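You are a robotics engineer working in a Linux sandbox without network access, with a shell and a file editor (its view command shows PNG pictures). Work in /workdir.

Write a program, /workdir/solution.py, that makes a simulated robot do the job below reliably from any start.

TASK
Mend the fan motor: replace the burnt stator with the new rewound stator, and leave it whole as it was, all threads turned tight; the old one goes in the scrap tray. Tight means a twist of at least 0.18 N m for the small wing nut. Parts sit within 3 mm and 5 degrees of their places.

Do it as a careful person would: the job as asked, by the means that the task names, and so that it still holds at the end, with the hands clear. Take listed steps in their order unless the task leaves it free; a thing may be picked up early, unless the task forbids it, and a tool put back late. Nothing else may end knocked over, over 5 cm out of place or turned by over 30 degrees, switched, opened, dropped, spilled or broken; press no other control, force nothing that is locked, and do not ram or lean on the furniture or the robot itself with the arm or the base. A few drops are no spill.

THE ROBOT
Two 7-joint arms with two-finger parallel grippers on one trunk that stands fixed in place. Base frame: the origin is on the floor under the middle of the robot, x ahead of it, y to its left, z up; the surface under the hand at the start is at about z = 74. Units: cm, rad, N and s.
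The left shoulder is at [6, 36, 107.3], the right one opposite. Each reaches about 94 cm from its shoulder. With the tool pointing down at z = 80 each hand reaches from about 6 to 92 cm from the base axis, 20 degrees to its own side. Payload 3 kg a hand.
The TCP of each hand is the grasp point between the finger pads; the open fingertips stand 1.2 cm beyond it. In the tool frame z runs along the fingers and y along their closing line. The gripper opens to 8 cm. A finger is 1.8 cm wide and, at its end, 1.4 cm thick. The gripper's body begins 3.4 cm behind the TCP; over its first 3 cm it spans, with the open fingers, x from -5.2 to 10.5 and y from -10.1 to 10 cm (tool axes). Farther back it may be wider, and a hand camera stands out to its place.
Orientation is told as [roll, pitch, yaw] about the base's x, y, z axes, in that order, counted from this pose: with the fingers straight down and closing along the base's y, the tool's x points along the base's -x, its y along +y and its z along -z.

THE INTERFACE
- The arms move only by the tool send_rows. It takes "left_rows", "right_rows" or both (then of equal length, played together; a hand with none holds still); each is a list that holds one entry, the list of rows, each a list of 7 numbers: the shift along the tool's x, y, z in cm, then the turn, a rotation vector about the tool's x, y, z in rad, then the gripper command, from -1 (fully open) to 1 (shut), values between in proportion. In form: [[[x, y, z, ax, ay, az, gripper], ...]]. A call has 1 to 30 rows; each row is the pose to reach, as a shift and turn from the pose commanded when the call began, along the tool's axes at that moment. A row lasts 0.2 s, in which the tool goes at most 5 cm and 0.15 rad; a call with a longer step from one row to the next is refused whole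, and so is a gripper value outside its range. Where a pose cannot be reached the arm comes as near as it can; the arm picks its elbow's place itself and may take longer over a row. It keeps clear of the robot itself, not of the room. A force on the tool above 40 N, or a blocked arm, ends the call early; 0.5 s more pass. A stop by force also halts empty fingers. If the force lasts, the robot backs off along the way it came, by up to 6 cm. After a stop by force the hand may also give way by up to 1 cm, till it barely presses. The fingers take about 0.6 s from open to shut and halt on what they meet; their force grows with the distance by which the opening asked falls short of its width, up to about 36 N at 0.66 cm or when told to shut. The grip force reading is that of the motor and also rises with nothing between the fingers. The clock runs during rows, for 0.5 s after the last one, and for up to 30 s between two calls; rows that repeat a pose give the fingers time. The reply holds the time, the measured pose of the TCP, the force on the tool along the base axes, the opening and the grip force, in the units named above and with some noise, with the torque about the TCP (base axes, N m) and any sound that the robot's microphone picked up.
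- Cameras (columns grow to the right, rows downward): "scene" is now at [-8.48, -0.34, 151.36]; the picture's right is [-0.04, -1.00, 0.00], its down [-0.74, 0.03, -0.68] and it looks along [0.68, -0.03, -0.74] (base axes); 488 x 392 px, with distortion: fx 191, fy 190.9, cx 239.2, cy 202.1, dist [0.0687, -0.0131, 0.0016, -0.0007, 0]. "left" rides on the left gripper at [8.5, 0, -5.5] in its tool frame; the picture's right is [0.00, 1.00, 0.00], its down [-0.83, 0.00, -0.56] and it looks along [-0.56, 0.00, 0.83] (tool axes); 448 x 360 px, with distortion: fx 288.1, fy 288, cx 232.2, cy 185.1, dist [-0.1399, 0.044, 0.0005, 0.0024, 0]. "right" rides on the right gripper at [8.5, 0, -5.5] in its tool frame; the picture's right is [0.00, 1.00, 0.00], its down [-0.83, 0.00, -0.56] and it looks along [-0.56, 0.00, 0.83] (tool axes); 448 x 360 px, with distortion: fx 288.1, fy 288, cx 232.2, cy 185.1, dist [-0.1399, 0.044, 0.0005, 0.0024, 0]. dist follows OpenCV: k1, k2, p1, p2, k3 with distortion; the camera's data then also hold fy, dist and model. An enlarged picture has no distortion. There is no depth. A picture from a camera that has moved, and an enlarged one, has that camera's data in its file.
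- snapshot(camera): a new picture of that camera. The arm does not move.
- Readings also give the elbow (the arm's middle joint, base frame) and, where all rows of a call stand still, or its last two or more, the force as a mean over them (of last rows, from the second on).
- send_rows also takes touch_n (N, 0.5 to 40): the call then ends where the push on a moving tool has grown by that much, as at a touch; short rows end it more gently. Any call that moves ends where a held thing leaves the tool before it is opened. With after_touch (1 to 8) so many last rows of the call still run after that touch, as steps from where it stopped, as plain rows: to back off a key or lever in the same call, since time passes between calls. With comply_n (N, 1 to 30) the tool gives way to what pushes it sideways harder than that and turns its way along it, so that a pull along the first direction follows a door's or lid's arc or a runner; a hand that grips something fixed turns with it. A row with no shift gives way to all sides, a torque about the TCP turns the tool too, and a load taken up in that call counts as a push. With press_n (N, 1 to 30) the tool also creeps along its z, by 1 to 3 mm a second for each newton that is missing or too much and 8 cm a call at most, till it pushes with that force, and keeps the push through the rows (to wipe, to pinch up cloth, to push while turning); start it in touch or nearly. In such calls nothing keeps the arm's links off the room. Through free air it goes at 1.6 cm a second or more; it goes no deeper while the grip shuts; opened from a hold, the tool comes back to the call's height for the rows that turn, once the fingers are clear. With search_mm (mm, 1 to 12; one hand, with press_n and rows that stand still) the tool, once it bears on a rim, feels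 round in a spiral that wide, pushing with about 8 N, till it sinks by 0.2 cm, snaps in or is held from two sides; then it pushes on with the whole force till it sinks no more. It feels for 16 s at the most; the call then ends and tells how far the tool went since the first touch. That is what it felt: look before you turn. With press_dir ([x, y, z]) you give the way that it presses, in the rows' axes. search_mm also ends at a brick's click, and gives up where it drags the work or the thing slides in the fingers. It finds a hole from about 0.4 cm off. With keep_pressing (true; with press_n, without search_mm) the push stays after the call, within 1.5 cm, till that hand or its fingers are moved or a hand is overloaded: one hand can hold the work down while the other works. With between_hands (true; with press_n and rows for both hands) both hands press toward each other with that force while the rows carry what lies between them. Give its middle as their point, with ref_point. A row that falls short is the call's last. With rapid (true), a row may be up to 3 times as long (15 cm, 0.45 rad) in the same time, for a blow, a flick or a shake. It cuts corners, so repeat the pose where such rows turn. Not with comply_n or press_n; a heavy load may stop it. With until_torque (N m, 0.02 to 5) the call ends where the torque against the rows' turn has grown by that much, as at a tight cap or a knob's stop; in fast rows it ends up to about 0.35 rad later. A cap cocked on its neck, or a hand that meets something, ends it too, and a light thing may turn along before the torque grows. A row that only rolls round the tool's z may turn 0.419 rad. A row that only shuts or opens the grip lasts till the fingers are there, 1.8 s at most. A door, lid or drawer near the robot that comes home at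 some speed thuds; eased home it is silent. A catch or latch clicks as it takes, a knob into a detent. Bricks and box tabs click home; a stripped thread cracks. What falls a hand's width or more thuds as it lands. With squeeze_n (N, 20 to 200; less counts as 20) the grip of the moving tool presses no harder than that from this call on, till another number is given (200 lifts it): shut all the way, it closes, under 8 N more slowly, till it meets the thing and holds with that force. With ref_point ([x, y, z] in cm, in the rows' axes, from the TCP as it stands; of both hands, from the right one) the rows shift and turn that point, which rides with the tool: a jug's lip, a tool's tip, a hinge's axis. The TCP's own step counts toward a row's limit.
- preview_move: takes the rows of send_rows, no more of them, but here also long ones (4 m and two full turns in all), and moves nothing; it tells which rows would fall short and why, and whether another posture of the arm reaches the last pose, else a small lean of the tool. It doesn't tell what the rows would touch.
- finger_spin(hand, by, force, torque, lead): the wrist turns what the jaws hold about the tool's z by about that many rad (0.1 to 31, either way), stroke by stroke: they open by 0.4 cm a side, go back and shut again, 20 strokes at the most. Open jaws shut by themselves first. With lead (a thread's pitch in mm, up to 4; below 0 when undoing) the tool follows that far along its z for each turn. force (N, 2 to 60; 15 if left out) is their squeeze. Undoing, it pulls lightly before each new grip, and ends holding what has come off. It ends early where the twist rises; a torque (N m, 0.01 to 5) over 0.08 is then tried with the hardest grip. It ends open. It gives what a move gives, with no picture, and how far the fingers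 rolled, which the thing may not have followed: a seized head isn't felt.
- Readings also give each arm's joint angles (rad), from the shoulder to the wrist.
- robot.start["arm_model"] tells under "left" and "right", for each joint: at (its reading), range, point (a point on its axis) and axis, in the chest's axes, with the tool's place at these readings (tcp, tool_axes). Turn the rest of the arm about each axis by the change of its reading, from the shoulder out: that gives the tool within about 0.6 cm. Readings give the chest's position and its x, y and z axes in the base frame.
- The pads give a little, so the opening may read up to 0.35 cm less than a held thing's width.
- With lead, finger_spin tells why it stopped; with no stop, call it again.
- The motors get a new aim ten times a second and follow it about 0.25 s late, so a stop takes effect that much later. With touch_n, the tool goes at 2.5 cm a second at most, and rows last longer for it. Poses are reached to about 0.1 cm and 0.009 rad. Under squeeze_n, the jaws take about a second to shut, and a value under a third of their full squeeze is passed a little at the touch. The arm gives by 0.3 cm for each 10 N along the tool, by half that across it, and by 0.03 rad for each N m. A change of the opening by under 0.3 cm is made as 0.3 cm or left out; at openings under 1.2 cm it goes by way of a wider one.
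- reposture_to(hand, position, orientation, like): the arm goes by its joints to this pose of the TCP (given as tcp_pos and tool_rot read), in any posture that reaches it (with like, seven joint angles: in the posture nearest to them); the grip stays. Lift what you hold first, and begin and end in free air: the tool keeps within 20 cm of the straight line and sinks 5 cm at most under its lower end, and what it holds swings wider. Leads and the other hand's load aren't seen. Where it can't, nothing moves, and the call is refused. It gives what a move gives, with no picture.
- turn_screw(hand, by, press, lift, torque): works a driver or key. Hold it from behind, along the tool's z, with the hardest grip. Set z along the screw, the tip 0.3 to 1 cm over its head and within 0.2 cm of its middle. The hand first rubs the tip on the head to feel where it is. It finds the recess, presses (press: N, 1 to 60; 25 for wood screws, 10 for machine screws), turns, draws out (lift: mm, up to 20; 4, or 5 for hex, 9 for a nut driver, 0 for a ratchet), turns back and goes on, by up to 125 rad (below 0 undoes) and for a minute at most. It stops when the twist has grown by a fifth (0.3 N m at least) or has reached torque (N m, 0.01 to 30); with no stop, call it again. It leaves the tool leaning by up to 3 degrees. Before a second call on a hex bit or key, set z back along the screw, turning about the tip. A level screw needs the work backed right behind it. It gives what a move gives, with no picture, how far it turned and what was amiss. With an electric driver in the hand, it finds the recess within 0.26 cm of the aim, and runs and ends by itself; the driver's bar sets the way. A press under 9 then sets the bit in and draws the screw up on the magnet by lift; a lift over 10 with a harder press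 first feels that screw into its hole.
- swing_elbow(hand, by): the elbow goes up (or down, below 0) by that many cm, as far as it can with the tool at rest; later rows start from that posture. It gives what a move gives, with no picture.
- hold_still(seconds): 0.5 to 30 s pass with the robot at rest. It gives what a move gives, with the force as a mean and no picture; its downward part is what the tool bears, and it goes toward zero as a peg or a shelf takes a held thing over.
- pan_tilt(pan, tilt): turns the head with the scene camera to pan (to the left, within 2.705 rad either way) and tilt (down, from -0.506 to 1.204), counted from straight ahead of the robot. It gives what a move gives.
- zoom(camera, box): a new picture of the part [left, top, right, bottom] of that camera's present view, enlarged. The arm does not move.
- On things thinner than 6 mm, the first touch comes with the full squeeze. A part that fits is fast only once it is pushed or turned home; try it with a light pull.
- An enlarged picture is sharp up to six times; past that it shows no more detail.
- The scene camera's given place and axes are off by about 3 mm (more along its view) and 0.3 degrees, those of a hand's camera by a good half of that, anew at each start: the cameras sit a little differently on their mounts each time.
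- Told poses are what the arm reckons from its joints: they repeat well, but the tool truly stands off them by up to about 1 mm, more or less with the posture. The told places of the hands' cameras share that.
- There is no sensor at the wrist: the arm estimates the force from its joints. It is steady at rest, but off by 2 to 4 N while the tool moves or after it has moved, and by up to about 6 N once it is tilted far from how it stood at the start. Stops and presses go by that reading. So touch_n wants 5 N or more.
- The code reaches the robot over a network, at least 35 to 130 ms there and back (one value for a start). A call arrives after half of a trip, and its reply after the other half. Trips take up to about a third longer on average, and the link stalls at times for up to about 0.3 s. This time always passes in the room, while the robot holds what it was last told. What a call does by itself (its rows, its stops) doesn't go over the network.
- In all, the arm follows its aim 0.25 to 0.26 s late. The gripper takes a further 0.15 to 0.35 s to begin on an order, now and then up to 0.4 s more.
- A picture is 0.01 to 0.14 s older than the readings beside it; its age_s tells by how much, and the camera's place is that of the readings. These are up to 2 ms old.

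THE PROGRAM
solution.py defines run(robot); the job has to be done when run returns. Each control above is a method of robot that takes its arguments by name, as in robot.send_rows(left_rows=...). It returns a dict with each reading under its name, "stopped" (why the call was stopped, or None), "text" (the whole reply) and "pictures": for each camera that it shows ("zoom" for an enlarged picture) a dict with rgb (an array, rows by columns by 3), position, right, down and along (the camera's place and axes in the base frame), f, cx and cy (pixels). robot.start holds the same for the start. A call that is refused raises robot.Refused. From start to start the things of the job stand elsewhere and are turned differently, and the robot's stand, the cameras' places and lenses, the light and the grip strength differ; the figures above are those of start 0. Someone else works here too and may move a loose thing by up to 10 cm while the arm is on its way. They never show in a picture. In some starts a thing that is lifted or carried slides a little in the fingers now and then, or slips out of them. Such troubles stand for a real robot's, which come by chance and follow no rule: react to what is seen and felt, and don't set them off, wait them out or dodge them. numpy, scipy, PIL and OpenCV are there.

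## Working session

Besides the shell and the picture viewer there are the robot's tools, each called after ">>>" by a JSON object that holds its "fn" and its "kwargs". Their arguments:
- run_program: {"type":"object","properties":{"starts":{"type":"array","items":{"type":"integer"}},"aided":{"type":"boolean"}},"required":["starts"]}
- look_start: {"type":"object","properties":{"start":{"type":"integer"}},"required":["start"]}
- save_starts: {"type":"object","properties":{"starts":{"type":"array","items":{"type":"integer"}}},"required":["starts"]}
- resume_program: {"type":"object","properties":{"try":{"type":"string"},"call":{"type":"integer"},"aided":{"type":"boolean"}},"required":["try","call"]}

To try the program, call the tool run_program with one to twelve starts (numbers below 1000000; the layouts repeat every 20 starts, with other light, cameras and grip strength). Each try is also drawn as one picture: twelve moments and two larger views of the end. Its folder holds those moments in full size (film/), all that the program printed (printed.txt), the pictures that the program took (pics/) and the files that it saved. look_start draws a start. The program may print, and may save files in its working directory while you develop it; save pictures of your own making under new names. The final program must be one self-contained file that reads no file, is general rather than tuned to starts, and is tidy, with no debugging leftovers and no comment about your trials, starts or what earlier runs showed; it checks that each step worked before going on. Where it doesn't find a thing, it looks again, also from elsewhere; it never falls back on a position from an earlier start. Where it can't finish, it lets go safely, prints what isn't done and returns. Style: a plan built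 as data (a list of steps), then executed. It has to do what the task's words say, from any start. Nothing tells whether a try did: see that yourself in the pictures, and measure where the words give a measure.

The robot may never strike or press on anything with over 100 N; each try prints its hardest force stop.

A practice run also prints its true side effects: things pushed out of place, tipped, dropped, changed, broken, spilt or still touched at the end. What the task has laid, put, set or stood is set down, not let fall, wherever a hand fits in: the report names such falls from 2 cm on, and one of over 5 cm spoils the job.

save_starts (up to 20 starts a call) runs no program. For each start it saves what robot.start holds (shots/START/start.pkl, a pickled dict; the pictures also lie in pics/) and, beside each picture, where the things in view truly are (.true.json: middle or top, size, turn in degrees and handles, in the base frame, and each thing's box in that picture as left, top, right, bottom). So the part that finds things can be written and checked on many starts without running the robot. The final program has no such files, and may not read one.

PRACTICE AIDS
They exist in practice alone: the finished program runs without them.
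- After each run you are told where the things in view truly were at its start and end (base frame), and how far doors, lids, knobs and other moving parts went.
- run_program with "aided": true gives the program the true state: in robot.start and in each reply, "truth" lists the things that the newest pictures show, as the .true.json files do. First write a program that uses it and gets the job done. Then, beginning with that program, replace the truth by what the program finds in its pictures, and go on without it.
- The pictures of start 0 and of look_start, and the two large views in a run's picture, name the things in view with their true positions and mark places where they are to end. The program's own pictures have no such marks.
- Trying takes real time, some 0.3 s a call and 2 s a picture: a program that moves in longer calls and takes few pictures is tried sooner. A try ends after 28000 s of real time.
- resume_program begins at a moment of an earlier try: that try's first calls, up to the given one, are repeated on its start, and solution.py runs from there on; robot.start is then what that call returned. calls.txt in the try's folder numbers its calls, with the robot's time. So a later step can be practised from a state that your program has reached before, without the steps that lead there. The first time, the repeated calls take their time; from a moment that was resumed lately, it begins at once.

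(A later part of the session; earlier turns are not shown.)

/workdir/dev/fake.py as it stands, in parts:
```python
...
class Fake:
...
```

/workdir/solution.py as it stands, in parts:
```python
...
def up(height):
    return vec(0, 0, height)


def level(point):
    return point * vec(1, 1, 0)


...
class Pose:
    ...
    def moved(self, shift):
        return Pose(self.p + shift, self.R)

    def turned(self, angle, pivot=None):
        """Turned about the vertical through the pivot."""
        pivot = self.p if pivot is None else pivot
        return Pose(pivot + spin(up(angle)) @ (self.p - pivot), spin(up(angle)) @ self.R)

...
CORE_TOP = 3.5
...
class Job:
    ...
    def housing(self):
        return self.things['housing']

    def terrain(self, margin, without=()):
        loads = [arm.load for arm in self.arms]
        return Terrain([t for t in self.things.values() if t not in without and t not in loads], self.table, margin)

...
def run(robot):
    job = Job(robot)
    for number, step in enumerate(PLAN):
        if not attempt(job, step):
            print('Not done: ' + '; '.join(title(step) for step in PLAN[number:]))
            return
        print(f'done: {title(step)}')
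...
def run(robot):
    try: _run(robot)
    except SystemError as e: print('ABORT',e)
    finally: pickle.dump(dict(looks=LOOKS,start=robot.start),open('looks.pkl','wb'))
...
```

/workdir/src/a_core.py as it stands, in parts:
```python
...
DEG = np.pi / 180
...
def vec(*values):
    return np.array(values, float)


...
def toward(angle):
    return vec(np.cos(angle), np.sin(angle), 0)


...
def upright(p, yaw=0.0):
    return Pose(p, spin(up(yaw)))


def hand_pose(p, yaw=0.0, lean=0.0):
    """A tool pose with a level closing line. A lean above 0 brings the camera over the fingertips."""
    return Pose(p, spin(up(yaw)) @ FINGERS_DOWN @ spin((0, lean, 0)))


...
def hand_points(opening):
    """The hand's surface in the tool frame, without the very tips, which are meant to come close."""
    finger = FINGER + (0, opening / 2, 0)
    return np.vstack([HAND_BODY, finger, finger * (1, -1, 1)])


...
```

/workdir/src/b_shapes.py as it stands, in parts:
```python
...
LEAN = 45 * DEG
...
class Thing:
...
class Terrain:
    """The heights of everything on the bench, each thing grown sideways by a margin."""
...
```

```bash
cd /workdir; cat dev/aided1.py; cat dev/base.py
```

```text
import numpy as np, cv2, pickle
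from scipy.spatial.transform import Rotation as Rot
np.set_printoptions(precision=3, suppress=True, linewidth=160)
D = np.radians
R0 = np.diag([-1.0, 1.0, -1.0])
def rot(roll=0, pitch=0, yaw=0):
    return Rot.from_euler('xyz', [roll, pitch, yaw]).as_matrix() @ R0
def V(*a): return np.array(a, float)
def Z(z): return V(0,0,z)
def hd(a): return V(np.cos(a), np.sin(a), 0)

class World:
    def __init__(s, robot):
        s.r = robot; s.last = robot.start
    def call(s, name, **kw):
        rep = getattr(s.r, name)(**kw)
        if 'left_tcp_pos' in rep: s.last = rep
        return rep
    def truth(s, cam='scene'):
        return s.call('snapshot', camera=cam).get('truth', [])
    def show(s, names, cam='scene'):
        T = s.truth(cam)
        for t in T:
            if any(n in t['name'] for n in names): print('   T', t['name'], t.get('centre'), t.get('size'), t.get('yaw'), t.get('tilt'), t.get('foot_top_z'))
        return T

class Arm:
    def __init__(s, w, hand):
        s.w, s.h = w, hand
        wd = s.width
        s.g = -1.0 if wd > 7.8 else (1.0 if s.get('gripper_force') > 3 else 1-wd/4)
    def get(s, k): return s.w.last[s.h+'_'+k]
    @property
    def p(s): return np.array(s.get('tcp_pos'), float)
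    @property
    def R(s): return rot(*s.get('tool_rot'))
    @property
    def width(s): return s.get('grip_width')
    def rows(s, rows, **kw):
        rows = [[float(x) for x in r] for r in rows]
        return s.w.call('send_rows', **{s.h+'_rows': [rows]}, **kw)
    def log(s, tag=''):
        r = s.w.last
        extra = [l for l in r['text'].split('\n') if not l.startswith(('clock','left_','right_','chest','head','left joints allow','right joints allow'))]
        print(f"{tag} t={r['clock']} p={s.get('tcp_pos')} r={s.get('tool_rot')} F={s.get('wrist_force')} T={s.get('ft_torque')} w={s.width} gf={s.get('gripper_force')} j7={s.get('joint angles')[6]}", [e[:150] for e in extra] or '')
    def grip(s, width, n=1, **kw):
        s.g = float(np.clip(1-width/4, -1, 1))
        return s.rows([[0,0,0,0,0,0,s.g]]*n, **kw)
    def rel(s, d=(0,0,0), w=(0,0,0), step=4.0, astep=0.13, hold=0, **kw):
        """shift d and turn w, in base axes"""
        d = s.R.T @ np.array(d, float); w = s.R.T @ np.array(w, float)
        n = max(1, int(np.ceil(max(np.linalg.norm(d)/step, np.linalg.norm(w)/astep))))
        rows = [[*(d*k/n), *(w*k/n), s.g] for k in range(1, n+1)]
        return s.rows(rows+[rows[-1]]*hold, **kw)
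    def go(s, p=None, R=None, width=None, step=4.0, astep=0.13, fine=False, **kw):
        p = s.p if p is None else np.array(p, float)
        R = s.R if R is None else R
        if width is not None: s.g = float(np.clip(1-width/4, -1, 1))
        while True:
            d = p - s.p; w = Rot.from_matrix(R @ s.R.T).as_rotvec()
            n = max(np.linalg.norm(d)/step, np.linalg.norm(w)/astep)
            f = min(1, 29.5/max(n,1e-6))
            rep = s.rel(d*f, w*f, step, astep, **kw)
            if rep['stopped'] or f == 1: break
        if fine and not rep['stopped']:
            for _ in range(3):
                d = p - s.p; w = Rot.from_matrix(R @ s.R.T).as_rotvec()
                if np.linalg.norm(d) < 0.03 and np.linalg.norm(w) < 0.004: break
                rep = s.rel(d, w)
        return rep
    def cam_pose(s, target, dist, az, el):
        R = rot(0, 0, az) @ Rot.from_rotvec([0, -(np.radians(55.9) - el), 0]).as_matrix()
        al = R @ np.array([-0.56, 0, 0.83])
        c = np.array(target) - al/np.linalg.norm(al)*dist
        return c - R @ np.array([8.5, 0, -5.5]), R

def project(pic, P):
    P = np.atleast_2d(np.asarray(P, float)) - pic['position']
    x = P @ pic['right'] / (P @ pic['along']); y = P @ pic['down'] / (P @ pic['along'])
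    if pic.get('dist') is not None:
        k1, k2, p1, p2, k3 = pic['dist']; r2 = x*x+y*y
        f = 1 + k1*r2 + k2*r2**2 + k3*r2**3
        x, y = x*f + 2*p1*x*y + p2*(r2+2*x*x), y*f + p1*(r2+2*y*y) + 2*p2*x*y
    return np.stack([pic['cx'] + pic['f']*x, pic['cy'] + pic.get('fy', pic['f'])*y], -1)

def zoom_at(w, cam, P, radius):
    pic = w.call('snapshot', camera=cam)['pictures'][cam]
    u, v = project(pic, P)[0]
    H, W = pic['rgb'].shape[:2]
    h = min(H/2, pic['f']*radius/np.linalg.norm(np.array(P)-pic['position']))
    k = h*W/H
    u = np.clip(u, k, W-k); v = np.clip(v, h, H-h)
    return w.call('zoom', camera=cam, box=[float(b) for b in (u-k, v-h, u+k, v+h)])['pictures']['zoom']

def crank_rows(A, S, z0, turns, phase, per=15, rho=1.0, lead=0.1):
    """rows that take the shut fingers round the stud S; phase = heading from stud to fingers"""
    R=A.R; p0=A.p; rows=[]
    n=int(round(abs(turns)*per))
    for k in range(1,n+1):
        a=phase+np.sign(turns)*2*np.pi*k/per
        rows.append([*(R.T@(crank_pt(R,S,a,rho)+Z(z0+np.sign(turns)*lead*k/per)-p0)),0,0,0,1])
    return rows
def crank_pt(R,S,a,rho):
    u=R.T@hd(a)
    lo,hi=0,6
    for _ in range(25):
        m=(lo+hi)/2
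        d=np.hypot(max(abs(m*u[0])-0.9,0),max(abs(m*u[1])-1.4,0))
        lo,hi=(m,hi) if d<rho else (lo,m)
    return V(S[0],S[1],0)+lo*hd(a)
def nut(w,S,cam='left'):
    n=[t for t in w.truth(cam) if 'nut' in t['name'] and np.linalg.norm(V(*t['centre'])[:2]-S[:2])<3]
    print('     nut',[(t['centre'],t['yaw'],t['tilt'],t['foot_top_z']) for t in n])
    return n[0] if n else None

def lean(yaw, th=D(45)):
    return rot(0,0,yaw) @ Rot.from_rotvec([0,th,0]).as_matrix()
class Lost(Exception): pass
class Job:
    def __init__(s, robot):
        s.w=w=World(robot); s.L,s.A=Arm(w,'left'),Arm(w,'right')
        s.looks=[]; s.T={}; s.nuts=[]
        s.mount={}
        for a in (s.L,s.A):
            pic=robot.start['pictures'][a.h]
            s.mount[a.h]=(a.R.T@(pic['position']-a.p), a.R.T@np.array([pic['right'],pic['down'],pic['along']]).T, pic)
        s.note(robot.start)
    def note(s,rep):
        s.nuts=[]
        for t in rep.get('truth',[]):
            if 'nut' in t['name']: s.nuts.append(t)
            else: s.T[t['name']]=t
    def look(s,a,P,rad,tag):
        o,M,pic=s.mount[a.h]; M=a.R@M
        cam=dict(pic,position=a.p+a.R@o,right=M[:,0],down=M[:,1],along=M[:,2])
        u,v=project(cam,P)[0]; H,W=pic['rgb'].shape[:2]
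        h=np.clip(pic['f']*rad/np.linalg.norm(P-cam['position']),H/12,H/2); k=h*W/H
        u=np.clip(u,k,W-k); v=np.clip(v,h,H-h)
        rep=s.w.call('zoom',camera=a.h,box=[float(b) for b in (u-k,v-h,u+k,v+h)])
        s.note(rep)
        s.looks.append(dict(tag=tag,hand=a.h,pic=rep['pictures']['zoom'],p=a.p,R=a.R,width=a.width,truth=rep.get('truth'),P=P,clock=s.w.last['clock']))
    def base(s,name):
        t=s.T[name]; c=V(*t['centre']); c[2]=t['foot_top_z'][0]
        if name=='top cover': c-=0.93*hd(D(t['yaw']+90))
        if name=='clip-on capacitor': c-=1.72*hd(D(t['yaw']))
        return c
    def nut(s,P):
        t=min(s.nuts,key=lambda t:np.linalg.norm(V(*t['centre'])-P)); s.T['nut']=t
        return s.base('nut'),t['yaw']
    def go(s,a,*x,held=False,**k):
        rep=a.go(*x,**k)
        if rep['stopped']:
            a.log('STOP')
            if 'left the tool' in rep['stopped']: raise Lost
    def pr(s,name): t=s.T[name]; print('     T',name,t['centre'],t['yaw'],t['tilt'],t['foot_top_z'])
    def put(s,a,p,width,force=6):
        s.go(a,p+Z(0.5)); a.rel(Z(-0.9),step=0.2,touch_n=force); a.log(f'  put {p}'); a.grip(width)
    def rest(s,a):
        sg=1 if a.h=='left' else -1
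        s.go(a,V(a.p[0],a.p[1],max(a.p[2],96)))
        s.go(a,V(42,38*sg,102),rot())
    def housing(s): return s.base('motor housing')*V(1,1,0), D(s.T['motor housing']['yaw']+90)
    GRIP={'clip-on capacitor':(3.4,4.6,89.3),'top cover':(4.95,6.5,89.5),'thrust ring':(1.58,4.8,89.3),'upper bearing':(1.6,5.2,89.3),'burnt stator':(10.3,4,85),'rewound stator':(10.3,4,85)}
    def tcp(s,name,b):
        if name=='clip-on capacitor': return b+3.1*hd(D(s.T[name]['yaw']))+Z(3.4), rot(0,0,D(s.T[name]['yaw']))
        if 'stator' in name: return b+Z(10.3), rot()
        return b+V(0,-0.2,s.GRIP[name][0]), lean(D(-90))
    def pick(s,a,name):
        dz,wd,top=s.GRIP[name]; b=s.base(name); p,R=s.tcp(name,b)
        s.go(a,V(*a.p[:2],max(a.p[2],92.5)))
        s.go(a,V(*p[:2],max(92.5,p[2]+6)),R,width=wd)
        if b[2]<75 and 'stator' not in name: s.go(a,p+Z(7),R)
        rad={'top cover':9.5,'burnt stator':8,'rewound stator':8,'clip-on capacitor':4.5}.get(name,3.5)
        s.look(a,b+Z({'top cover':3.5}.get(name,dz*0.5)),rad,'pre '+name); s.pr(name)
        if 'stator' in name: s.look(a,b+Z(11.7),2.5,'pretop '+name)
        b=s.base(name); p,R=s.tcp(name,b)
        s.go(a,p,R,fine=True,step=2); a.grip(0); a.log('  grip '+name)
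        s.go(a,p+Z(1),R,step=0.4); a.log('  lift')
        s.go(a,p+Z(top-b[2]),R,step=2)
        s.held(a,name,b+Z(top-b[2]))
        return p-b
    def held(s,a,name,b):
        rad={'top cover':9.5,'burnt stator':7,'rewound stator':7,'clip-on capacitor':3.5}.get(name,2.3)
        s.look(a,b+Z({'top cover':3.5,'burnt stator':3,'rewound stator':3}.get(name,0.7)),rad,'held '+name); s.pr(name); print('     off',a.p-s.base(name))
    def park(s,a,name,P,z=74):
        off=s.pick(a,name); s.go(a,V(*(P+off)[:2],a.p[2])); s.go(a,P+off+Z(z+1.5))
        s.held(a,name,a.p-off)
        s.put(a,P+off+Z(z),s.GRIP[name][1]); s.go(a,a.p+Z(7)); s.look(a,P+Z(z+1),9 if name in('top cover','burnt stator') else 4,'parked '+name); s.pr(name)
    def fit(s,a,name,seat,entry,shaft='rewound stator'):
        R=s.tcp(name,s.base(name))[1]
        C,al=s.housing()
        s.go(a,V(*a.p[:2],max(a.p[2],94)))
        s.go(a,C+Z(94 if name!='rewound stator' else 92)+(3.1*hd(D(240)) if 'cap' in name else 0),R); s.look(a,C+Z(80),10,'motor before '+name)
        if name!=shaft: s.look(a,C+Z(88.7),2,'shaft before '+name); s.pr(shaft)
        C,al=s.housing(); s.pr('motor housing')
        off=s.pick(a,name)
        if name!=shaft: C=s.base(shaft)*V(1,1,0)
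        R=a.R if name not in('top cover','clip-on capacitor') else Rot.from_rotvec([0,0,al-D(s.T[name]['yaw']+(90 if 'cover' in name else 120))]).as_matrix()@a.R
        s.go(a,V(*(C+off)[:2],a.p[2]),R)
        s.go(a,C+off+Z(entry+0.5),R,fine=True); s.held(a,name,a.p-off)
        d=(C-s.base(name))*V(1,1,0)
        if np.linalg.norm(d)>0.12: s.go(a,a.p+d,R,fine=True); off=off+d
        for k in range(3):
            rep=a.rel(Z(seat-0.3+off[2]-a.p[2]),step=0.4,touch_n=8); a.log(f'  down to {seat+off[2]:.2f}')
            if a.p[2]-off[2]<seat+0.15: break
            s.held(a,name,a.p-off)
            a.rows([[0,0,0,0,0,0,1]]*3,press_n=12,search_mm=3,press_dir=[float(x) for x in a.R.T@Z(-1)]); a.log('  search')
        s.look(a,C+Z(seat+1),5,'seated '+name)
        a.grip(s.GRIP[name][1]); s.go(a,V(*a.p[:2],max(93,a.p[2]+5))); s.look(a,C+Z(seat+1),9 if name in('top cover','rewound stator') else 3.5,'fitted '+name); s.pr(name); s.pr('motor housing')
    def stud(s,k):
        C,al=s.housing(); a=al+D(120*k)
        hand=s.L if k==1 or (k==0 and C[1]>0) else s.A
        psi0=a if k==0 else (a+np.pi+np.pi)%(2*np.pi)-np.pi
        return C+8*hd(a),hand,psi0
    def crank(s,a,S,psi0,wing,turns_to,z,dz):
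        """push wing (heading) round by the angle turns_to"""
        sg=np.sign(turns_to); end=wing+turns_to
        yaw=end-sg*D(60); yaw=(yaw-psi0+np.pi/2)%np.pi+psi0-np.pi/2
        R=rot(0,0,yaw); ph=wing-sg*D(90); tot=end-sg*D(60)-ph
        s.go(a,crank_pt(R,S,ph,1)+Z(z+2),R,width=0); s.go(a,crank_pt(R,S,ph,1)+Z(z),R)
        n=int(np.ceil(abs(tot)/D(30))); pts=[crank_pt(R,S,ph+tot*k/n,1)+Z(z+dz*k/n) for k in range(1,n+1)]
        pts.append(pts[-1]); pts.append(pts[-1]+Z(2))
        for i in range(0,len(pts),30):
            rep=a.rows([[*(a.R.T@(q-a.p)),0,0,0,1] for q in pts[i:i+30]])
            if rep['stopped']: a.log('STOP crank'); break
    def see_nut(s,a,S,z,yaw,tag):
        s.go(a,S+Z(z+6.5),rot(0,0,yaw),width=4.6); s.look(a,S+Z(z+0.7),2.3,tag); b,y=s.nut(S+Z(z)); s.pr('nut'); return b,D(y)
    def unscrew(s,k,P):
        S,a,psi0=s.stud(k)
        s.go(a,V(*a.p[:2],max(a.p[2],92))); s.go(a,S+Z(92),rot(0,0,psi0))
        b,y=s.see_nut(a,S,82.5,psi0+(D(-25) if k==0 else 0),'tight nut'); S=b*V(1,1,0)
        st=(y-psi0+D(63))%D(90)-D(63)
        if st>D(5): print('bad start')
        s.go(a,S+Z(84.6),rot(0,0,psi0+st),fine=True); a.grip(0); a.log('  g')
        a.rel(w=Z(D(58))); a.log('  loosened'); a.grip(4.6); a.rel(Z(2))
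        y+=D(58); goal=psi0+D(100)
        s.crank(a,S,psi0,y,D(6*360)+(goal-y)%np.pi,84.55,0.6)
        b,y=s.see_nut(a,S,83.1,psi0+D(10),'loose nut'); print('     want',np.degrees(goal))
        yaw=(y-psi0)%np.pi+psi0-np.pi/2
        s.go(a,b+Z(2.0),rot(0,0,yaw),fine=True); a.grip(0); a.log('  g')
        s.go(a,b+Z(4.5 if k else 8.5),step=1); s.look(a,a.p-Z(1.3),2,'held nut'); s.nut(a.p); s.pr('nut')
        s.go(a,P+Z(a.p[2]),rot(0,0,0)); s.go(a,P+Z(78)); s.look(a,a.p-Z(1.3),2,'held nut'); s.nut(a.p); s.pr('nut'); print('     off',a.p-s.base('nut'))
        s.put(a,P+Z(76),4.6); s.go(a,P+Z(92))
    def screw(s,k,P):
        S,a,psi0=s.stud(k)
        s.go(a,V(*a.p[:2],max(a.p[2],92))); s.go(a,S+Z(92),rot(0,0,psi0-D(55))); s.go(a,S+Z(88)); s.look(a,S+Z(83),2,'stud'); S,a,psi0=s.stud(k)
        s.go(a,a.p+Z(4)); s.go(a,P+Z(92),rot())
        b,y=s.see_nut(a,P,74,0,'parked nut')
        s.go(a,b+Z(2.0),rot(0,0,y%np.pi-np.pi/2),fine=True); a.grip(0); a.log('  g')
        s.go(a,b+Z(13.5 if k else 17.5)); R=rot(0,0,psi0-D(55)); s.go(a,S+Z(a.p[2]),R)
        s.go(a,S+Z(86.3),R,fine=True); s.look(a,a.p-Z(1.7),2,'held nut over stud'); b,y=s.nut(a.p); s.pr('nut'); print('     off',a.p-b)
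        d=(S-b)*V(1,1,0)
        if np.linalg.norm(d)>0.12: s.go(a,a.p+d,R,fine=True)
        a.rel(Z(-1.3),step=0.2,touch_n=6); a.log('  on stud 85.1'); a.grip(4.6)
        b,y=s.see_nut(a,S,83.1,psi0-D(55),'placed nut')
        s.crank(a,S,psi0,y,-D(6*360-27),85.15,-0.55)
        b,y=s.see_nut(a,S,82.5,psi0+D(55),'run nut')
        yaw=(y-psi0+np.pi/2)%np.pi+psi0-np.pi/2
        s.go(a,b+Z(2.1),rot(0,0,yaw),fine=True); a.grip(0); tq=[a.get('ft_torque')[2]]
        for j in range(15):
            a.rel(w=Z(D(-7)),hold=2); tq.append(a.get('ft_torque')[2])
            if np.mean(tq[-3:])>0.33: break
        print('  twist',tq); a.log('  tight'); a.grip(4.6)
        s.see_nut(a,S,82.5,psi0+D(25),'tight nut'); s.go(a,S+Z(92))
def run(robot):
    j=Job(robot)
    try: job(j)
    except Lost:
        j.w.call('hold_still',seconds=1); j.w.show([''])
    finally: pickle.dump(dict(looks=j.looks,start=robot.start),open('looks.pkl','wb'))
def job(j):
    A,L=j.A,j.L
    j.rest(L); j.rest(A)
    rep=j.w.call('snapshot',camera='scene'); j.note(rep); j.looks.append(dict(tag='scene',pic=rep['pictures']['scene'],truth=rep['truth']))
    for a in (L,A):
        for y in (-4.9,4.9): j.look(a,a.p+a.R@V(0.9,y,0.3),1.8,'finger')
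    C,al=j.housing()
    j.go(A,C+V(0,-2,98),lean(D(-90))); j.look(A,C+Z(82),11,'survey')
    spots=[C+V(-14.5,0,0),C+V(-14.5,7,0),C+V(-2,-16,0)]
    j.park(A,'clip-on capacitor',C+V(9,-15,0))
    j.unscrew(2,spots[2])
    if C[1]>0: j.rest(A)
    j.unscrew(0,spots[0])
    if C[1]<=0: j.rest(A)
    j.unscrew(1,spots[1]); j.rest(L)
    j.park(A,'top cover',C+V(-14,-34,0))
    j.go(A,V(*A.p[:2],94)); j.go(A,C+V(0,-1,94)); j.look(A,C+Z(80),10,'open')
    j.park(A,'thrust ring',C+V(-16.5,-8,0))
    j.park(A,'upper bearing',C+V(-16.5,-14,0))
    j.go(A,V(*A.p[:2],94)); T=V(*j.T['scrap']['top']); j.go(A,T*V(1,1,0)+Z(96),rot()); j.look(A,T,13,'tray')
    j.park(A,'burnt stator',T*V(1,1,0),74.3); j.rest(A)
    j.fit(L,'rewound stator',77,80.5); j.rest(L)
    j.fit(A,'upper bearing',81.2,88.7)
    j.fit(A,'thrust ring',82.3,88.7)
    j.fit(A,'top cover',79.2,85.2)
    j.screw(2,spots[2])
    if C[1]>0: j.rest(A)
    j.screw(0,spots[0])
    if C[1]<=0: j.rest(A)
    j.screw(1,spots[1]); j.rest(L)
    j.fit(A,'clip-on capacitor',84.2,88.7); j.rest(A)
import numpy as np, cv2, pickle
from scipy.spatial.transform import Rotation as Rot
np.set_printoptions(precision=3, suppress=True, linewidth=160)
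D = np.radians
R0 = np.diag([-1.0, 1.0, -1.0])
def rot(roll=0, pitch=0, yaw=0):
    return Rot.from_euler('xyz', [roll, pitch, yaw]).as_matrix() @ R0
def V(*a): return np.array(a, float)
def Z(z): return V(0,0,z)
def hd(a): return V(np.cos(a), np.sin(a), 0)

class World:
    def __init__(s, robot):
        s.r = robot; s.last = robot.start
    def call(s, name, **kw):
        rep = getattr(s.r, name)(**kw)
        if 'left_tcp_pos' in rep: s.last = rep
        return rep
    def truth(s, cam='scene'):
        return s.call('snapshot', camera=cam).get('truth', [])
    def show(s, names, cam='scene'):
        T = s.truth(cam)
        for t in T:
            if any(n in t['name'] for n in names): print('   T', t['name'], t.get('centre'), t.get('size'), t.get('yaw'), t.get('tilt'), t.get('foot_top_z'))
        return T

class Arm:
    def __init__(s, w, hand):
        s.w, s.h = w, hand
        wd = s.width
        s.g = -1.0 if wd > 7.8 else (1.0 if s.get('gripper_force') > 3 else 1-wd/4)
    def get(s, k): return s.w.last[s.h+'_'+k]
    @property
    def p(s): return np.array(s.get('tcp_pos'), float)
    @property
    def R(s): return rot(*s.get('tool_rot'))
    @property
    def width(s): return s.get('grip_width')
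    def rows(s, rows, **kw):
        rows = [[float(x) for x in r] for r in rows]
        return s.w.call('send_rows', **{s.h+'_rows': [rows]}, **kw)
    def log(s, tag=''):
        r = s.w.last
        extra = [l for l in r['text'].split('\n') if not l.startswith(('clock','left_','right_','chest','head','left joints allow','right joints allow'))]
        print(f"{tag} t={r['clock']} p={s.get('tcp_pos')} r={s.get('tool_rot')} F={s.get('wrist_force')} T={s.get('ft_torque')} w={s.width} gf={s.get('gripper_force')} j7={s.get('joint angles')[6]}", [e[:150] for e in extra] or '')
    def grip(s, width, n=1, **kw):
        s.g = float(np.clip(1-width/4, -1, 1))
        return s.rows([[0,0,0,0,0,0,s.g]]*n, **kw)
    def rel(s, d=(0,0,0), w=(0,0,0), step=4.0, astep=0.13, hold=0, **kw):
        """shift d and turn w, in base axes"""
        d = s.R.T @ np.array(d, float); w = s.R.T @ np.array(w, float)
        n = max(1, int(np.ceil(max(np.linalg.norm(d)/step, np.linalg.norm(w)/astep))))
        rows = [[*(d*k/n), *(w*k/n), s.g] for k in range(1, n+1)]
        return s.rows(rows+[rows[-1]]*hold, **kw)
    def go(s, p=None, R=None, width=None, step=4.0, astep=0.13, fine=False, **kw):
        p = s.p if p is None else np.array(p, float)
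        R = s.R if R is None else R
        if width is not None: s.g = float(np.clip(1-width/4, -1, 1))
        while True:
            d = p - s.p; w = Rot.from_matrix(R @ s.R.T).as_rotvec()
            n = max(np.linalg.norm(d)/step, np.linalg.norm(w)/astep)
            f = min(1, 29.5/max(n,1e-6))
            rep = s.rel(d*f, w*f, step, astep, **kw)
            if rep['stopped'] or f == 1: break
        if fine and not rep['stopped']:
            for _ in range(3):
                d = p - s.p; w = Rot.from_matrix(R @ s.R.T).as_rotvec()
                if np.linalg.norm(d) < 0.03 and np.linalg.norm(w) < 0.004: break
                rep = s.rel(d, w)
        return rep
    def cam_pose(s, target, dist, az, el):
        R = rot(0, 0, az) @ Rot.from_rotvec([0, -(np.radians(55.9) - el), 0]).as_matrix()
        al = R @ np.array([-0.56, 0, 0.83])
        c = np.array(target) - al/np.linalg.norm(al)*dist
        return c - R @ np.array([8.5, 0, -5.5]), R

def project(pic, P):
    P = np.atleast_2d(np.asarray(P, float)) - pic['position']
    x = P @ pic['right'] / (P @ pic['along']); y = P @ pic['down'] / (P @ pic['along'])
    if pic.get('dist') is not None:
        k1, k2, p1, p2, k3 = pic['dist']; r2 = x*x+y*y
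        f = 1 + k1*r2 + k2*r2**2 + k3*r2**3
        x, y = x*f + 2*p1*x*y + p2*(r2+2*x*x), y*f + p1*(r2+2*y*y) + 2*p2*x*y
    return np.stack([pic['cx'] + pic['f']*x, pic['cy'] + pic.get('fy', pic['f'])*y], -1)

def zoom_at(w, cam, P, radius):
    pic = w.call('snapshot', camera=cam)['pictures'][cam]
    u, v = project(pic, P)[0]
    H, W = pic['rgb'].shape[:2]
    h = min(H/2, pic['f']*radius/np.linalg.norm(np.array(P)-pic['position']))
    k = h*W/H
    u = np.clip(u, k, W-k); v = np.clip(v, h, H-h)
    return w.call('zoom', camera=cam, box=[float(b) for b in (u-k, v-h, u+k, v+h)])['pictures']['zoom']

def crank_rows(A, S, z0, turns, phase, per=15, rho=1.0, lead=0.1):
    """rows that take the shut fingers round the stud S; phase = heading from stud to fingers"""
    R=A.R; p0=A.p; rows=[]
    n=int(round(abs(turns)*per))
    for k in range(1,n+1):
        a=phase+np.sign(turns)*2*np.pi*k/per
        rows.append([*(R.T@(crank_pt(R,S,a,rho)+Z(z0+np.sign(turns)*lead*k/per)-p0)),0,0,0,1])
    return rows
def crank_pt(R,S,a,rho):
    u=R.T@hd(a)
    lo,hi=0,6
    for _ in range(25):
        m=(lo+hi)/2
        d=np.hypot(max(abs(m*u[0])-0.9,0),max(abs(m*u[1])-1.4,0))
        lo,hi=(m,hi) if d<rho else (lo,m)
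    return V(S[0],S[1],0)+lo*hd(a)
def nut(w,S,cam='left'):
    n=[t for t in w.truth(cam) if 'nut' in t['name'] and np.linalg.norm(V(*t['centre'])[:2]-S[:2])<3]
    print('     nut',[(t['centre'],t['yaw'],t['tilt'],t['foot_top_z']) for t in n])
    return n[0] if n else None

def lean(yaw, th=D(45)):
    return rot(0,0,yaw) @ Rot.from_rotvec([0,th,0]).as_matrix()
```

```bash
cd /workdir; cat > dev/build.sh <<'E'
#!/bin/sh
cd /workdir
case "$1" in
 truth) cat src/a_core.py src/b_shapes.py src/d_job.py src/x_truth.py > solution.py;;
 check) cat src/a_core.py src/b_shapes.py src/c_vision.py src/d_job.py src/x_check.py > solution.py;;
 final) cat src/a_core.py src/b_shapes.py src/c_vision.py src/d_job.py > solution.py;;
esac
E
chmod +x dev/build.sh; dev/build.sh truth; mkdir -p /tmp/fk; cd /tmp/fk; cat > dbg.py <<'E'
import sys; sys.path.insert(0,'/workdir')
from solution import *
import builtins; P=builtins.print
H=Thing('housing','housing',upright((50,0,74)))
for m in (0.25,0.0):
  T=Terrain([H],74,m)
  for aside in np.arange(-30,31,10)*DEG:
    for sg in (1,-1):
        yaw=sg*90*DEG+aside
        pull=hand_pose(vec(50,0,81.2+1.05),yaw,LEAN); push=hand_pose(vec(50,0,77+5)-4.3*toward(yaw),yaw,-40*DEG)
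        out=[]
        for pose,op in ((pull,5.2),(push,0)):
            pts=hand_points(op); W=pose@pts
            cells=np.round((W[:,:2]-T.LOW)/T.CELL).astype(int); d=T.height[cells[:,0],cells[:,1]]-W[:,2]; i=d.argmax()
            out.append((round(float(d[i]),2),pts[i].round(1).tolist(),(W[i]-(50,0,0)).round(1).tolist()))
        P(m,round(yaw/DEG),out)
E
python3 dbg.py
```

```text
0.25 60 [(0.49, [-1.9, -7.1, -3.4], [8.1, -0.3, 83.3]), (0.42, [1.9, -0.2, -3.4], [-3.8, -7.0, 83.4])]
0.25 -120 [(1.39, [-5.2, 0.0, -5.4], [-3.8, -6.5, 82.4]), (-0.59, [0.9, 0.0, 0.3], [2.4, 4.2, 81.2])]
0.25 70 [(-0.18, [-1.0, -7.6, -3.4], [8.2, 0.3, 84.0]), (0.42, [1.9, 1.2, -3.4], [-3.9, -7.0, 83.4])]
0.25 -110 [(1.39, [-5.2, -1.4, -5.4], [-3.8, -6.6, 82.4]), (-0.59, [0.9, 0.0, 0.3], [1.6, 4.5, 81.2])]
0.25 80 [(-0.8, [-0.9, 2.6, 0.3], [-2.5, 0.9, 81.4]), (0.42, [1.9, 2.2, -3.4], [-3.6, -7.4, 83.4])]
0.25 -100 [(-0.8, [-0.9, 2.6, 0.3], [2.5, -0.9, 81.4]), (-0.5, [0.5, -5.2, -3.4], [-3.9, 7.6, 84.3])]
0.25 90 [(-0.8, [-0.9, 2.6, 0.3], [-2.6, 0.4, 81.4]), (-0.19, [0.9, 3.7, -3.4], [-3.7, -7.2, 84.0])]
0.25 -90 [(-0.8, [-0.9, 2.6, 0.3], [2.6, -0.4, 81.4]), (-0.19, [0.9, -4.2, -3.4], [-4.2, 7.2, 84.0])]
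0.25 100 [(-0.8, [-0.9, 2.6, 0.3], [-2.6, -0.0, 81.4]), (-0.5, [0.5, 5.2, -3.4], [-3.9, -7.6, 84.3])]
0.25 -80 [(-0.8, [-0.9, 2.6, 0.3], [2.6, 0.0, 81.4]), (0.42, [1.9, -2.7, -3.4], [-4.0, 7.3, 83.4])]
0.25 110 [(1.39, [-5.2, 1.3, -5.4], [-3.8, 6.6, 82.4]), (-0.59, [0.9, 0.0, 0.3], [1.6, -4.5, 81.2])]
0.25 -70 [(-0.18, [-1.0, 7.1, -3.4], [7.8, -0.4, 84.0]), (0.42, [1.9, -1.7, -3.4], [-4.3, 6.9, 83.4])]
0.25 120 [(1.39, [-5.2, 0.0, -5.4], [-3.8, 6.5, 82.4]), (-0.59, [0.9, 0.0, 0.3], [2.4, -4.2, 81.2])]
0.25 -60 [(0.49, [-1.9, -7.1, -3.4], [-4.3, -6.8, 83.3]), (0.42, [1.9, -0.2, -3.4], [-4.2, 6.8, 83.4])]
0.0 60 [(0.21, [-1.9, -7.1, -3.8], [8.2, -0.1, 83.6]), (0.42, [1.9, -0.2, -3.4], [-3.8, -7.0, 83.4])]
0.0 -120 [(1.06, [-5.2, 0.0, -5.9], [-3.9, -6.8, 82.7]), (-0.59, [0.9, 0.0, 0.3], [2.4, 4.2, 81.2])]
0.0 70 [(-0.29, [-2.4, 5.9, -5.0], [-3.7, 6.9, 84.1]), (0.42, [1.9, 1.2, -3.4], [-3.9, -7.0, 83.4])]
0.0 -110 [(1.06, [-5.2, -1.4, -5.9], [-4.0, -6.9, 82.7]), (-0.59, [0.9, 0.0, 0.3], [1.6, 4.5, 81.2])]
0.0 80 [(-0.8, [-0.9, 2.6, 0.3], [-2.5, 0.9, 81.4]), (0.11, [1.4, 2.7, -3.4], [-4.0, -7.0, 83.7])]
0.0 -100 [(-0.8, [-0.9, 2.6, 0.3], [2.5, -0.9, 81.4]), (-0.59, [0.9, 0.0, 0.3], [0.8, 4.7, 81.2])]
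0.0 90 [(-0.8, [-0.9, 2.6, 0.3], [-2.6, 0.4, 81.4]), (-0.59, [0.9, 0.0, 0.3], [0.0, -4.8, 81.2])]
0.0 -90 [(-0.8, [-0.9, 2.6, 0.3], [2.6, -0.4, 81.4]), (-0.59, [0.9, 0.0, 0.3], [0.0, 4.8, 81.2])]
0.0 100 [(-0.8, [-0.9, 2.6, 0.3], [-2.6, -0.0, 81.4]), (-0.59, [0.9, 0.0, 0.3], [0.8, -4.7, 81.2])]
0.0 -80 [(-0.8, [-0.9, 2.6, 0.3], [2.6, 0.0, 81.4]), (0.11, [1.4, -2.7, -3.4], [-4.0, 7.0, 83.7])]
0.0 110 [(1.06, [-5.2, 1.3, -5.9], [-4.0, 6.9, 82.7]), (-0.59, [0.9, 0.0, 0.3], [1.6, -4.5, 81.2])]
0.0 -70 [(-0.29, [-2.4, -6.4, -5.0], [-4.2, -7.1, 84.1]), (0.42, [1.9, -1.2, -3.4], [-3.9, 7.0, 83.4])]
0.0 120 [(1.06, [-5.2, 0.0, -5.9], [-3.9, 6.8, 82.7]), (-0.59, [0.9, 0.0, 0.3], [2.4, -4.2, 81.2])]
0.0 -60 [(0.21, [-1.9, -7.1, -3.8], [-4.2, -7.1, 83.6]), (0.42, [1.9, 0.2, -3.4], [-3.8, 7.0, 83.4])]
```

```bash
cd /tmp/fk; cat > dbg.py <<'E'
import sys; sys.path.insert(0,'/workdir'); sys.path.insert(0,'/workdir/dev')
from solution import *
import builtins; P=builtins.print
from fake import Fake
for n in range(20):
  f=Fake(n); th=[Thing(o['name'],o['kind'],o['pose']) for o in f.o if o['name'] in('motor housing','rewound stator','stator rest block','scrap tray','motor leaflet')]
  C=f.C; st=[t for t in th if t.kind=='stator'][0]
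  T=Terrain(th,74,0.25); res=[]
  for sg in (1,-1):
    best=None
    for aside in np.arange(-30,31,5)*DEG:
        yaw=sg*90*DEG+aside
        pull=hand_pose(C+up(7.2+1.05),yaw,LEAN); push=hand_pose(C+up(8)-4.3*toward(yaw),yaw,-40*DEG)
        out=[]
        for pose,op in ((pull,5.2),(push,0)):
            pts=hand_points(op); W=pose@pts
            cells=np.round((W[:,:2]-T.LOW)/T.CELL).astype(int); d=T.height[cells[:,0],cells[:,1]]-W[:,2]; i=d.argmax()
            out.append((round(float(d[i]),2),pts[i].round(1).tolist(),(W[i]-level(C)).round(1).tolist()))
        w=max(out)
        if best is None or w[0]<best[0][0]: best=(w,round(yaw/DEG))
    res.append(best)
  P(n,C[:2].round(0),(st.pose.p-C).round(1),res)
E
python3 dbg.py
```

```text
0 [48. -5.] [17.5 29.3  1.8] [((-0.59, [0.9, 0.0, 0.3], [0.8, -4.7, 81.2]), 100), ((-0.59, [0.9, 0.0, 0.3], [0.8, 4.7, 81.2]), -100)]
1 [48. 10.] [-7.7 21.5  0. ] [((-0.59, [0.9, 0.0, 0.3], [0.8, -4.7, 81.2]), 100), ((-0.59, [0.9, 0.0, 0.3], [0.8, 4.7, 81.2]), -100)]
2 [54.  5.] [-6.7 25.9  1.8] [((-0.5, [0.5, 4.2, -3.4], [-3.6, -7.2, 84.3]), 95), ((-0.5, [0.5, -5.2, -3.4], [-3.9, 7.6, 84.3]), -100)]
3 [58. -5.] [ 2.5 26.8  1.8] [((-0.59, [0.9, 0.0, 0.3], [0.8, -4.7, 81.2]), 100), ((-0.59, [0.9, 0.0, 0.3], [0.8, 4.7, 81.2]), -100)]
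4 [64.  5.] [15.2 29.1  1.8] [((-0.5, [0.5, 4.2, -3.4], [-3.6, -7.2, 84.3]), 95), ((-0.5, [0.5, -5.2, -3.4], [-3.9, 7.6, 84.3]), -100)]
5 [58. -5.] [ 6.9 23.7  1.8] [((-0.59, [0.9, 0.0, 0.3], [0.8, -4.7, 81.2]), 100), ((-0.59, [0.9, 0.0, 0.3], [0.8, 4.7, 81.2]), -100)]
6 [54.  0.] [-7.8 20.1  0. ] [((-0.5, [0.5, 4.2, -3.4], [-3.6, -7.2, 84.3]), 95), ((-0.5, [0.5, -5.2, -3.4], [-3.9, 7.6, 84.3]), -100)]
7 [64.  5.] [-6.2 19.8  1.8] [((-0.5, [0.5, 4.2, -3.4], [-3.6, -7.2, 84.3]), 95), ((-0.5, [0.5, -5.2, -3.4], [-3.9, 7.6, 84.3]), -100)]
8 [44. 10.] [ 3.8 16.4  0. ] [((-0.5, [0.5, 4.2, -3.4], [-3.6, -7.2, 84.3]), 95), ((-0.19, [0.9, -4.2, -3.4], [-4.2, 7.2, 84.0]), -90)]
9 [58. 10.] [-0.5 23.1  1.8] [((-0.59, [0.9, 0.0, 0.3], [0.8, -4.7, 81.2]), 100), ((-0.59, [0.9, 0.0, 0.3], [0.8, 4.7, 81.2]), -100)]
10 [64. 10.] [12.7 19.   1.8] [((-0.5, [0.5, 4.2, -3.4], [-3.6, -7.2, 84.3]), 95), ((-0.5, [0.5, -5.2, -3.4], [-3.9, 7.6, 84.3]), -100)]
11 [64.  5.] [ 6.4 17.   0. ] [((-0.5, [0.5, 4.2, -3.4], [-3.6, -7.2, 84.3]), 95), ((-0.5, [0.5, -5.2, -3.4], [-3.9, 7.6, 84.3]), -100)]
12 [54.  0.] [-4.6 17.4  0. ] [((-0.5, [0.5, 4.2, -3.4], [-3.6, -7.2, 84.3]), 95), ((-0.5, [0.5, -5.2, -3.4], [-3.9, 7.6, 84.3]), -100)]
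13 [54.  0.] [-6.7 28.   1.8] [((-0.5, [0.5, 4.2, -3.4], [-3.6, -7.2, 84.3]), 95), ((-0.5, [0.5, -5.2, -3.4], [-3.9, 7.6, 84.3]), -100)]
14 [58. -5.] [ 8.1 16.9  0. ] [((-0.59, [0.9, 0.0, 0.3], [0.8, -4.7, 81.2]), 100), ((-0.59, [0.9, 0.0, 0.3], [0.8, 4.7, 81.2]), -100)]
15 [58.  0.] [-8.6 18.6  0. ] [((-0.59, [0.9, 0.0, 0.3], [0.8, -4.7, 81.2]), 100), ((-0.59, [0.9, 0.0, 0.3], [0.8, 4.7, 81.2]), -100)]
16 [44.  5.] [14.  16.5  0. ] [((-0.5, [0.5, 4.2, -3.4], [-3.6, -7.2, 84.3]), 95), ((-0.5, [0.5, -5.2, -3.4], [-3.9, 7.6, 84.3]), -100)]
17 [54. -5.] [-9. 21.  0.] [((-0.5, [0.5, 4.2, -3.4], [-3.6, -7.2, 84.3]), 95), ((-0.5, [0.5, -5.2, -3.4], [-3.9, 7.6, 84.3]), -100)]
18 [ 54. -10.] [11.4 17.2  0. ] [((-0.5, [0.5, 4.2, -3.4], [-3.6, -7.2, 84.3]), 95), ((-0.5, [0.5, -5.2, -3.4], [-3.9, 7.6, 84.3]), -100)]
19 [44.  0.] [ 0.7 16.5  0. ] [((-0.5, [0.5, 4.2, -3.4], [-3.6, -7.2, 84.3]), 95), ((0.42, [1.9, -2.7, -3.4], [-4.0, 7.3, 83.4]), -80)]
```

```bash
cd /tmp/fk; cat > dbg.py <<'E'
import sys; sys.path.insert(0,'/workdir'); sys.path.insert(0,'/workdir/dev')
import solution as S
from solution import *
import builtins; P=builtins.print
from fake import Fake
def ph(self,bearing):
    for t in self.things.values(): P(t.name,(t.pose.p-level(self.housing.pose.p)).round(1),t.mounted)
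    raise SystemError
S.Job.pulling_hands=ph
S.run(Fake(1))
E
time python3 dbg.py; grep -v '^      ' log.txt | cut -c1-150 | tail -40
```

```text
housing [ 0.  0. 74.] False
tray [  5. -32.  74.] False
block [ 5. 30. 74.] False
leaflet [21.1 -7.8 74. ] False
rewound stator [-7.7 21.5 74. ] False
cover [-13.  35.  74.] False
capacitor [-13. -10.  74.] False
burnt stator [ 0.  0. 77.] True
bearing [ 0.   0.  81.2] True
thrust ring [-15.  -32.5  74. ] False
first nut [-15.    7.5  74. ] False
second nut [-17.  15.  74.] False
third nut [-13. -20.  74.] False
('ABORT', SystemError())
   choose capacitor left yaw -120 -> [-13. -10.  74.] yaw -90
   see 33.0 l held capacitor [35.5 -0.  75.5] yaw -90 tilt 0 d=[ 0. -0.  0.] w=2.7 F=[0. 0. 0.]
   see 37.4 l capacitor [35.5 -0.  74. ] yaw -90 tilt 0 d=[ 0. -0.  0.] w=4.6 F=[0. 0. 0.]
done: take off capacitor
   see 47.8 r third nut [44.5   3.07 82.5 ] yaw 90 tilt 0 d=[0. 0. 0.] w=4.6 F=[0. 0. 0.]
   see 77.9 r third nut [44.5   3.07 83.1 ] yaw -20 tilt 0 d=[0. 0. 0.] w=4.6 F=[0. 0. 0.]
   see 83.1 r held third nut [44.5   3.07 84.6 ] yaw -20 tilt 0 d=[0. 0. 0.] w=3.3 F=[0. 0. 0.]
   choose third nut right yaw 70 -> [-13. -20.  74.] yaw 70
   see 87.4 r held third nut [ 35.5 -10.   75.5] yaw -20 tilt 0 d=[0. 0. 0.] w=3.3 F=[0. 0. 0.]
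   see 91.6 r third nut [ 35.5 -10.   74. ] yaw -20 tilt 0 d=[0. 0. 0.] w=4.6 F=[0. 0. 0.]
done: unscrew third nut
   see 100.4 l first nut [56.5 10.  82.5] yaw 90 tilt 0 d=[0. 0. 0.] w=4.6 F=[0. 0. 0.]
   see 130.5 l first nut [56.5 10.  83.1] yaw 100 tilt 0 d=[0. 0. 0.] w=4.6 F=[0. 0. 0.]
   see 135.7 l held first nut [56.5 10.  84.6] yaw 100 tilt 0 d=[0. 0. 0.] w=3.3 F=[0. 0. 0.]
   choose first nut left yaw 10 -> [-15.    7.5  74. ] yaw 10
   see 141.2 l held first nut [33.5 17.5 75.5] yaw 100 tilt 0 d=[0. 0. 0.] w=3.3 F=[0. 0. 0.]
   see 145.4 l first nut [33.5 17.5 74. ] yaw 100 tilt 0 d=[0. 0. 0.] w=4.6 F=[0. 0. 0.]
done: unscrew first nut
   see 149.9 l second nut [44.5  16.93 82.5 ] yaw 90 tilt 0 d=[0. 0. 0.] w=4.6 F=[0. 0. 0.]
   see 178.8 l second nut [44.5  16.93 83.1 ] yaw 40 tilt 0 d=[0. 0. 0.] w=4.6 F=[0. 0. 0.]
   see 184.0 l held second nut [44.5  16.93 84.6 ] yaw 40 tilt 0 d=[0. 0. 0.] w=3.3 F=[0. 0. 0.]
   choose second nut left yaw -50 -> [-17.  15.  74.] yaw -20
   see 188.3 l held second nut [31.5 25.  75.5] yaw 70 tilt 0 d=[0. 0. 0.] w=3.3 F=[0. 0. 0.]
   see 192.5 l second nut [31.5 25.  74. ] yaw 70 tilt 0 d=[0. 0. 0.] w=4.6 F=[0. 0. 0.]
done: unscrew second nut
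   choose cover left yaw 90 -> [-13.  35.  74.] yaw 90
   see 196.2 l cover [48.5 10.  79.2] yaw -0 tilt 0 d=[0. 0. 0.] w=6.5 F=[0. 0. 0.]
   see 203.2 l held cover [48.5 10.  86. ] yaw 0 tilt 0 d=[-0. -0.  0.] w=4.55 F=[0. 0. 0.]
   choose cover left yaw 90 -> [-13.  35.  74.] yaw 90
   see 210.5 l held cover [35.5 45.  75.5] yaw 0 tilt 0 d=[0. 0. 0.] w=4.55 F=[0. 0. 0.]
   see 215.1 l cover [35.5 45.  74. ] yaw 0 tilt 0 d=[0. 0. 0.] w=6.5 F=[0. 0. 0.]
done: take off cover
   choose thrust ring left yaw 90 -> [-17.   0.  74.] yaw 120
   see 219.4 l thrust ring [48.5 10.  82.3] yaw -0 tilt 0 d=[0. 0. 0.] w=4.8 F=[0. 0. 0.]
   see 226.4 l held thrust ring [48.5 10.  89.5] yaw 0 tilt 0 d=[0. 0. 0.] w=2.9 F=[0. 0. 0.]
   choose thrust ring left yaw 90 -> [-15.  -32.5  74. ] yaw 90
   see 232.3 l held thrust ring [ 33.5 -22.5  75.5] yaw 0 tilt 0 d=[0. 0. 0.] w=2.9 F=[0. 0. 0.]
   see 236.7 l thrust ring [ 33.5 -22.5  74. ] yaw 0 tilt 0 d=[0. 0. 0.] w=4.8 F=[0. 0. 0.]
done: take off thrust ring
ABORT 
real	0m1.492s
user	0m1.531s
sys	0m0.050s
```

```bash
cd /tmp/fk; cat > dbg.py <<'E'
import sys; sys.path.insert(0,'/workdir'); sys.path.insert(0,'/workdir/dev')
import solution as S
from solution import *
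import builtins; P=builtins.print
from fake import Fake
def ph(self,bearing):
    stator=self.things['burnt stator']; T=self.terrain(0.25,[bearing,stator]); C=level(self.housing.pose.p)
    for yaw in np.array([85,90,95,100,-85,-90,-95,-100])*DEG:
        pull = hand_pose(bearing.pose.p + up(1.05), yaw, LEAN)
        push = hand_pose(stator.pose.p + up(CORE_TOP + 1.5) - 4.3 * toward(yaw), yaw, -40 * DEG)
        poses = [(pull.turned(turn), bearing.shape.opening) for turn in (-8 * DEG, 0, 8 * DEG)]
        poses += [(push.moved(far * (up(0.8) - toward(yaw))), 0) for far in (0, 2, 4, 7)]
        for k,(pose,op) in enumerate(poses):
            pts=hand_points(op); W=pose@pts
            cells=np.round((W[:,:2]-T.LOW)/T.CELL).astype(int); d=T.height[cells[:,0],cells[:,1]]-W[:,2]; i=d.argmax()
            if d[i]>0: P(round(yaw/DEG),k,(round(float(d[i]),2),pts[i].round(1).tolist(),(W[i]-C).round(1).tolist()))
    raise SystemError
S.Job.pulling_hands=ph
S.run(Fake(1))
E
time python3 dbg.py
```

```text
85 3 (0.11, [1.4, 3.2, -3.4], [-3.9, -7.3, 83.7])
90 3 (0.11, [1.4, 4.2, -3.4], [-4.2, -7.6, 83.7])
95 2 (1.39, [-5.2, 1.8, -5.4], [-3.4, 6.9, 82.4])
100 2 (1.39, [-5.2, 1.3, -5.4], [-3.6, 6.7, 82.4])
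-85 3 (0.11, [1.4, -3.7, -3.4], [-4.3, 7.2, 83.7])
-90 3 (0.11, [1.4, -4.2, -3.4], [-4.2, 7.6, 83.7])
-95 0 (1.39, [-5.2, -1.8, -5.4], [-3.4, -6.9, 82.4])
-100 0 (1.39, [-5.2, -1.8, -5.4], [-4.0, -6.6, 82.4])
('ABORT', SystemError())
real	0m1.370s
user	0m1.520s
sys	0m0.040s
```

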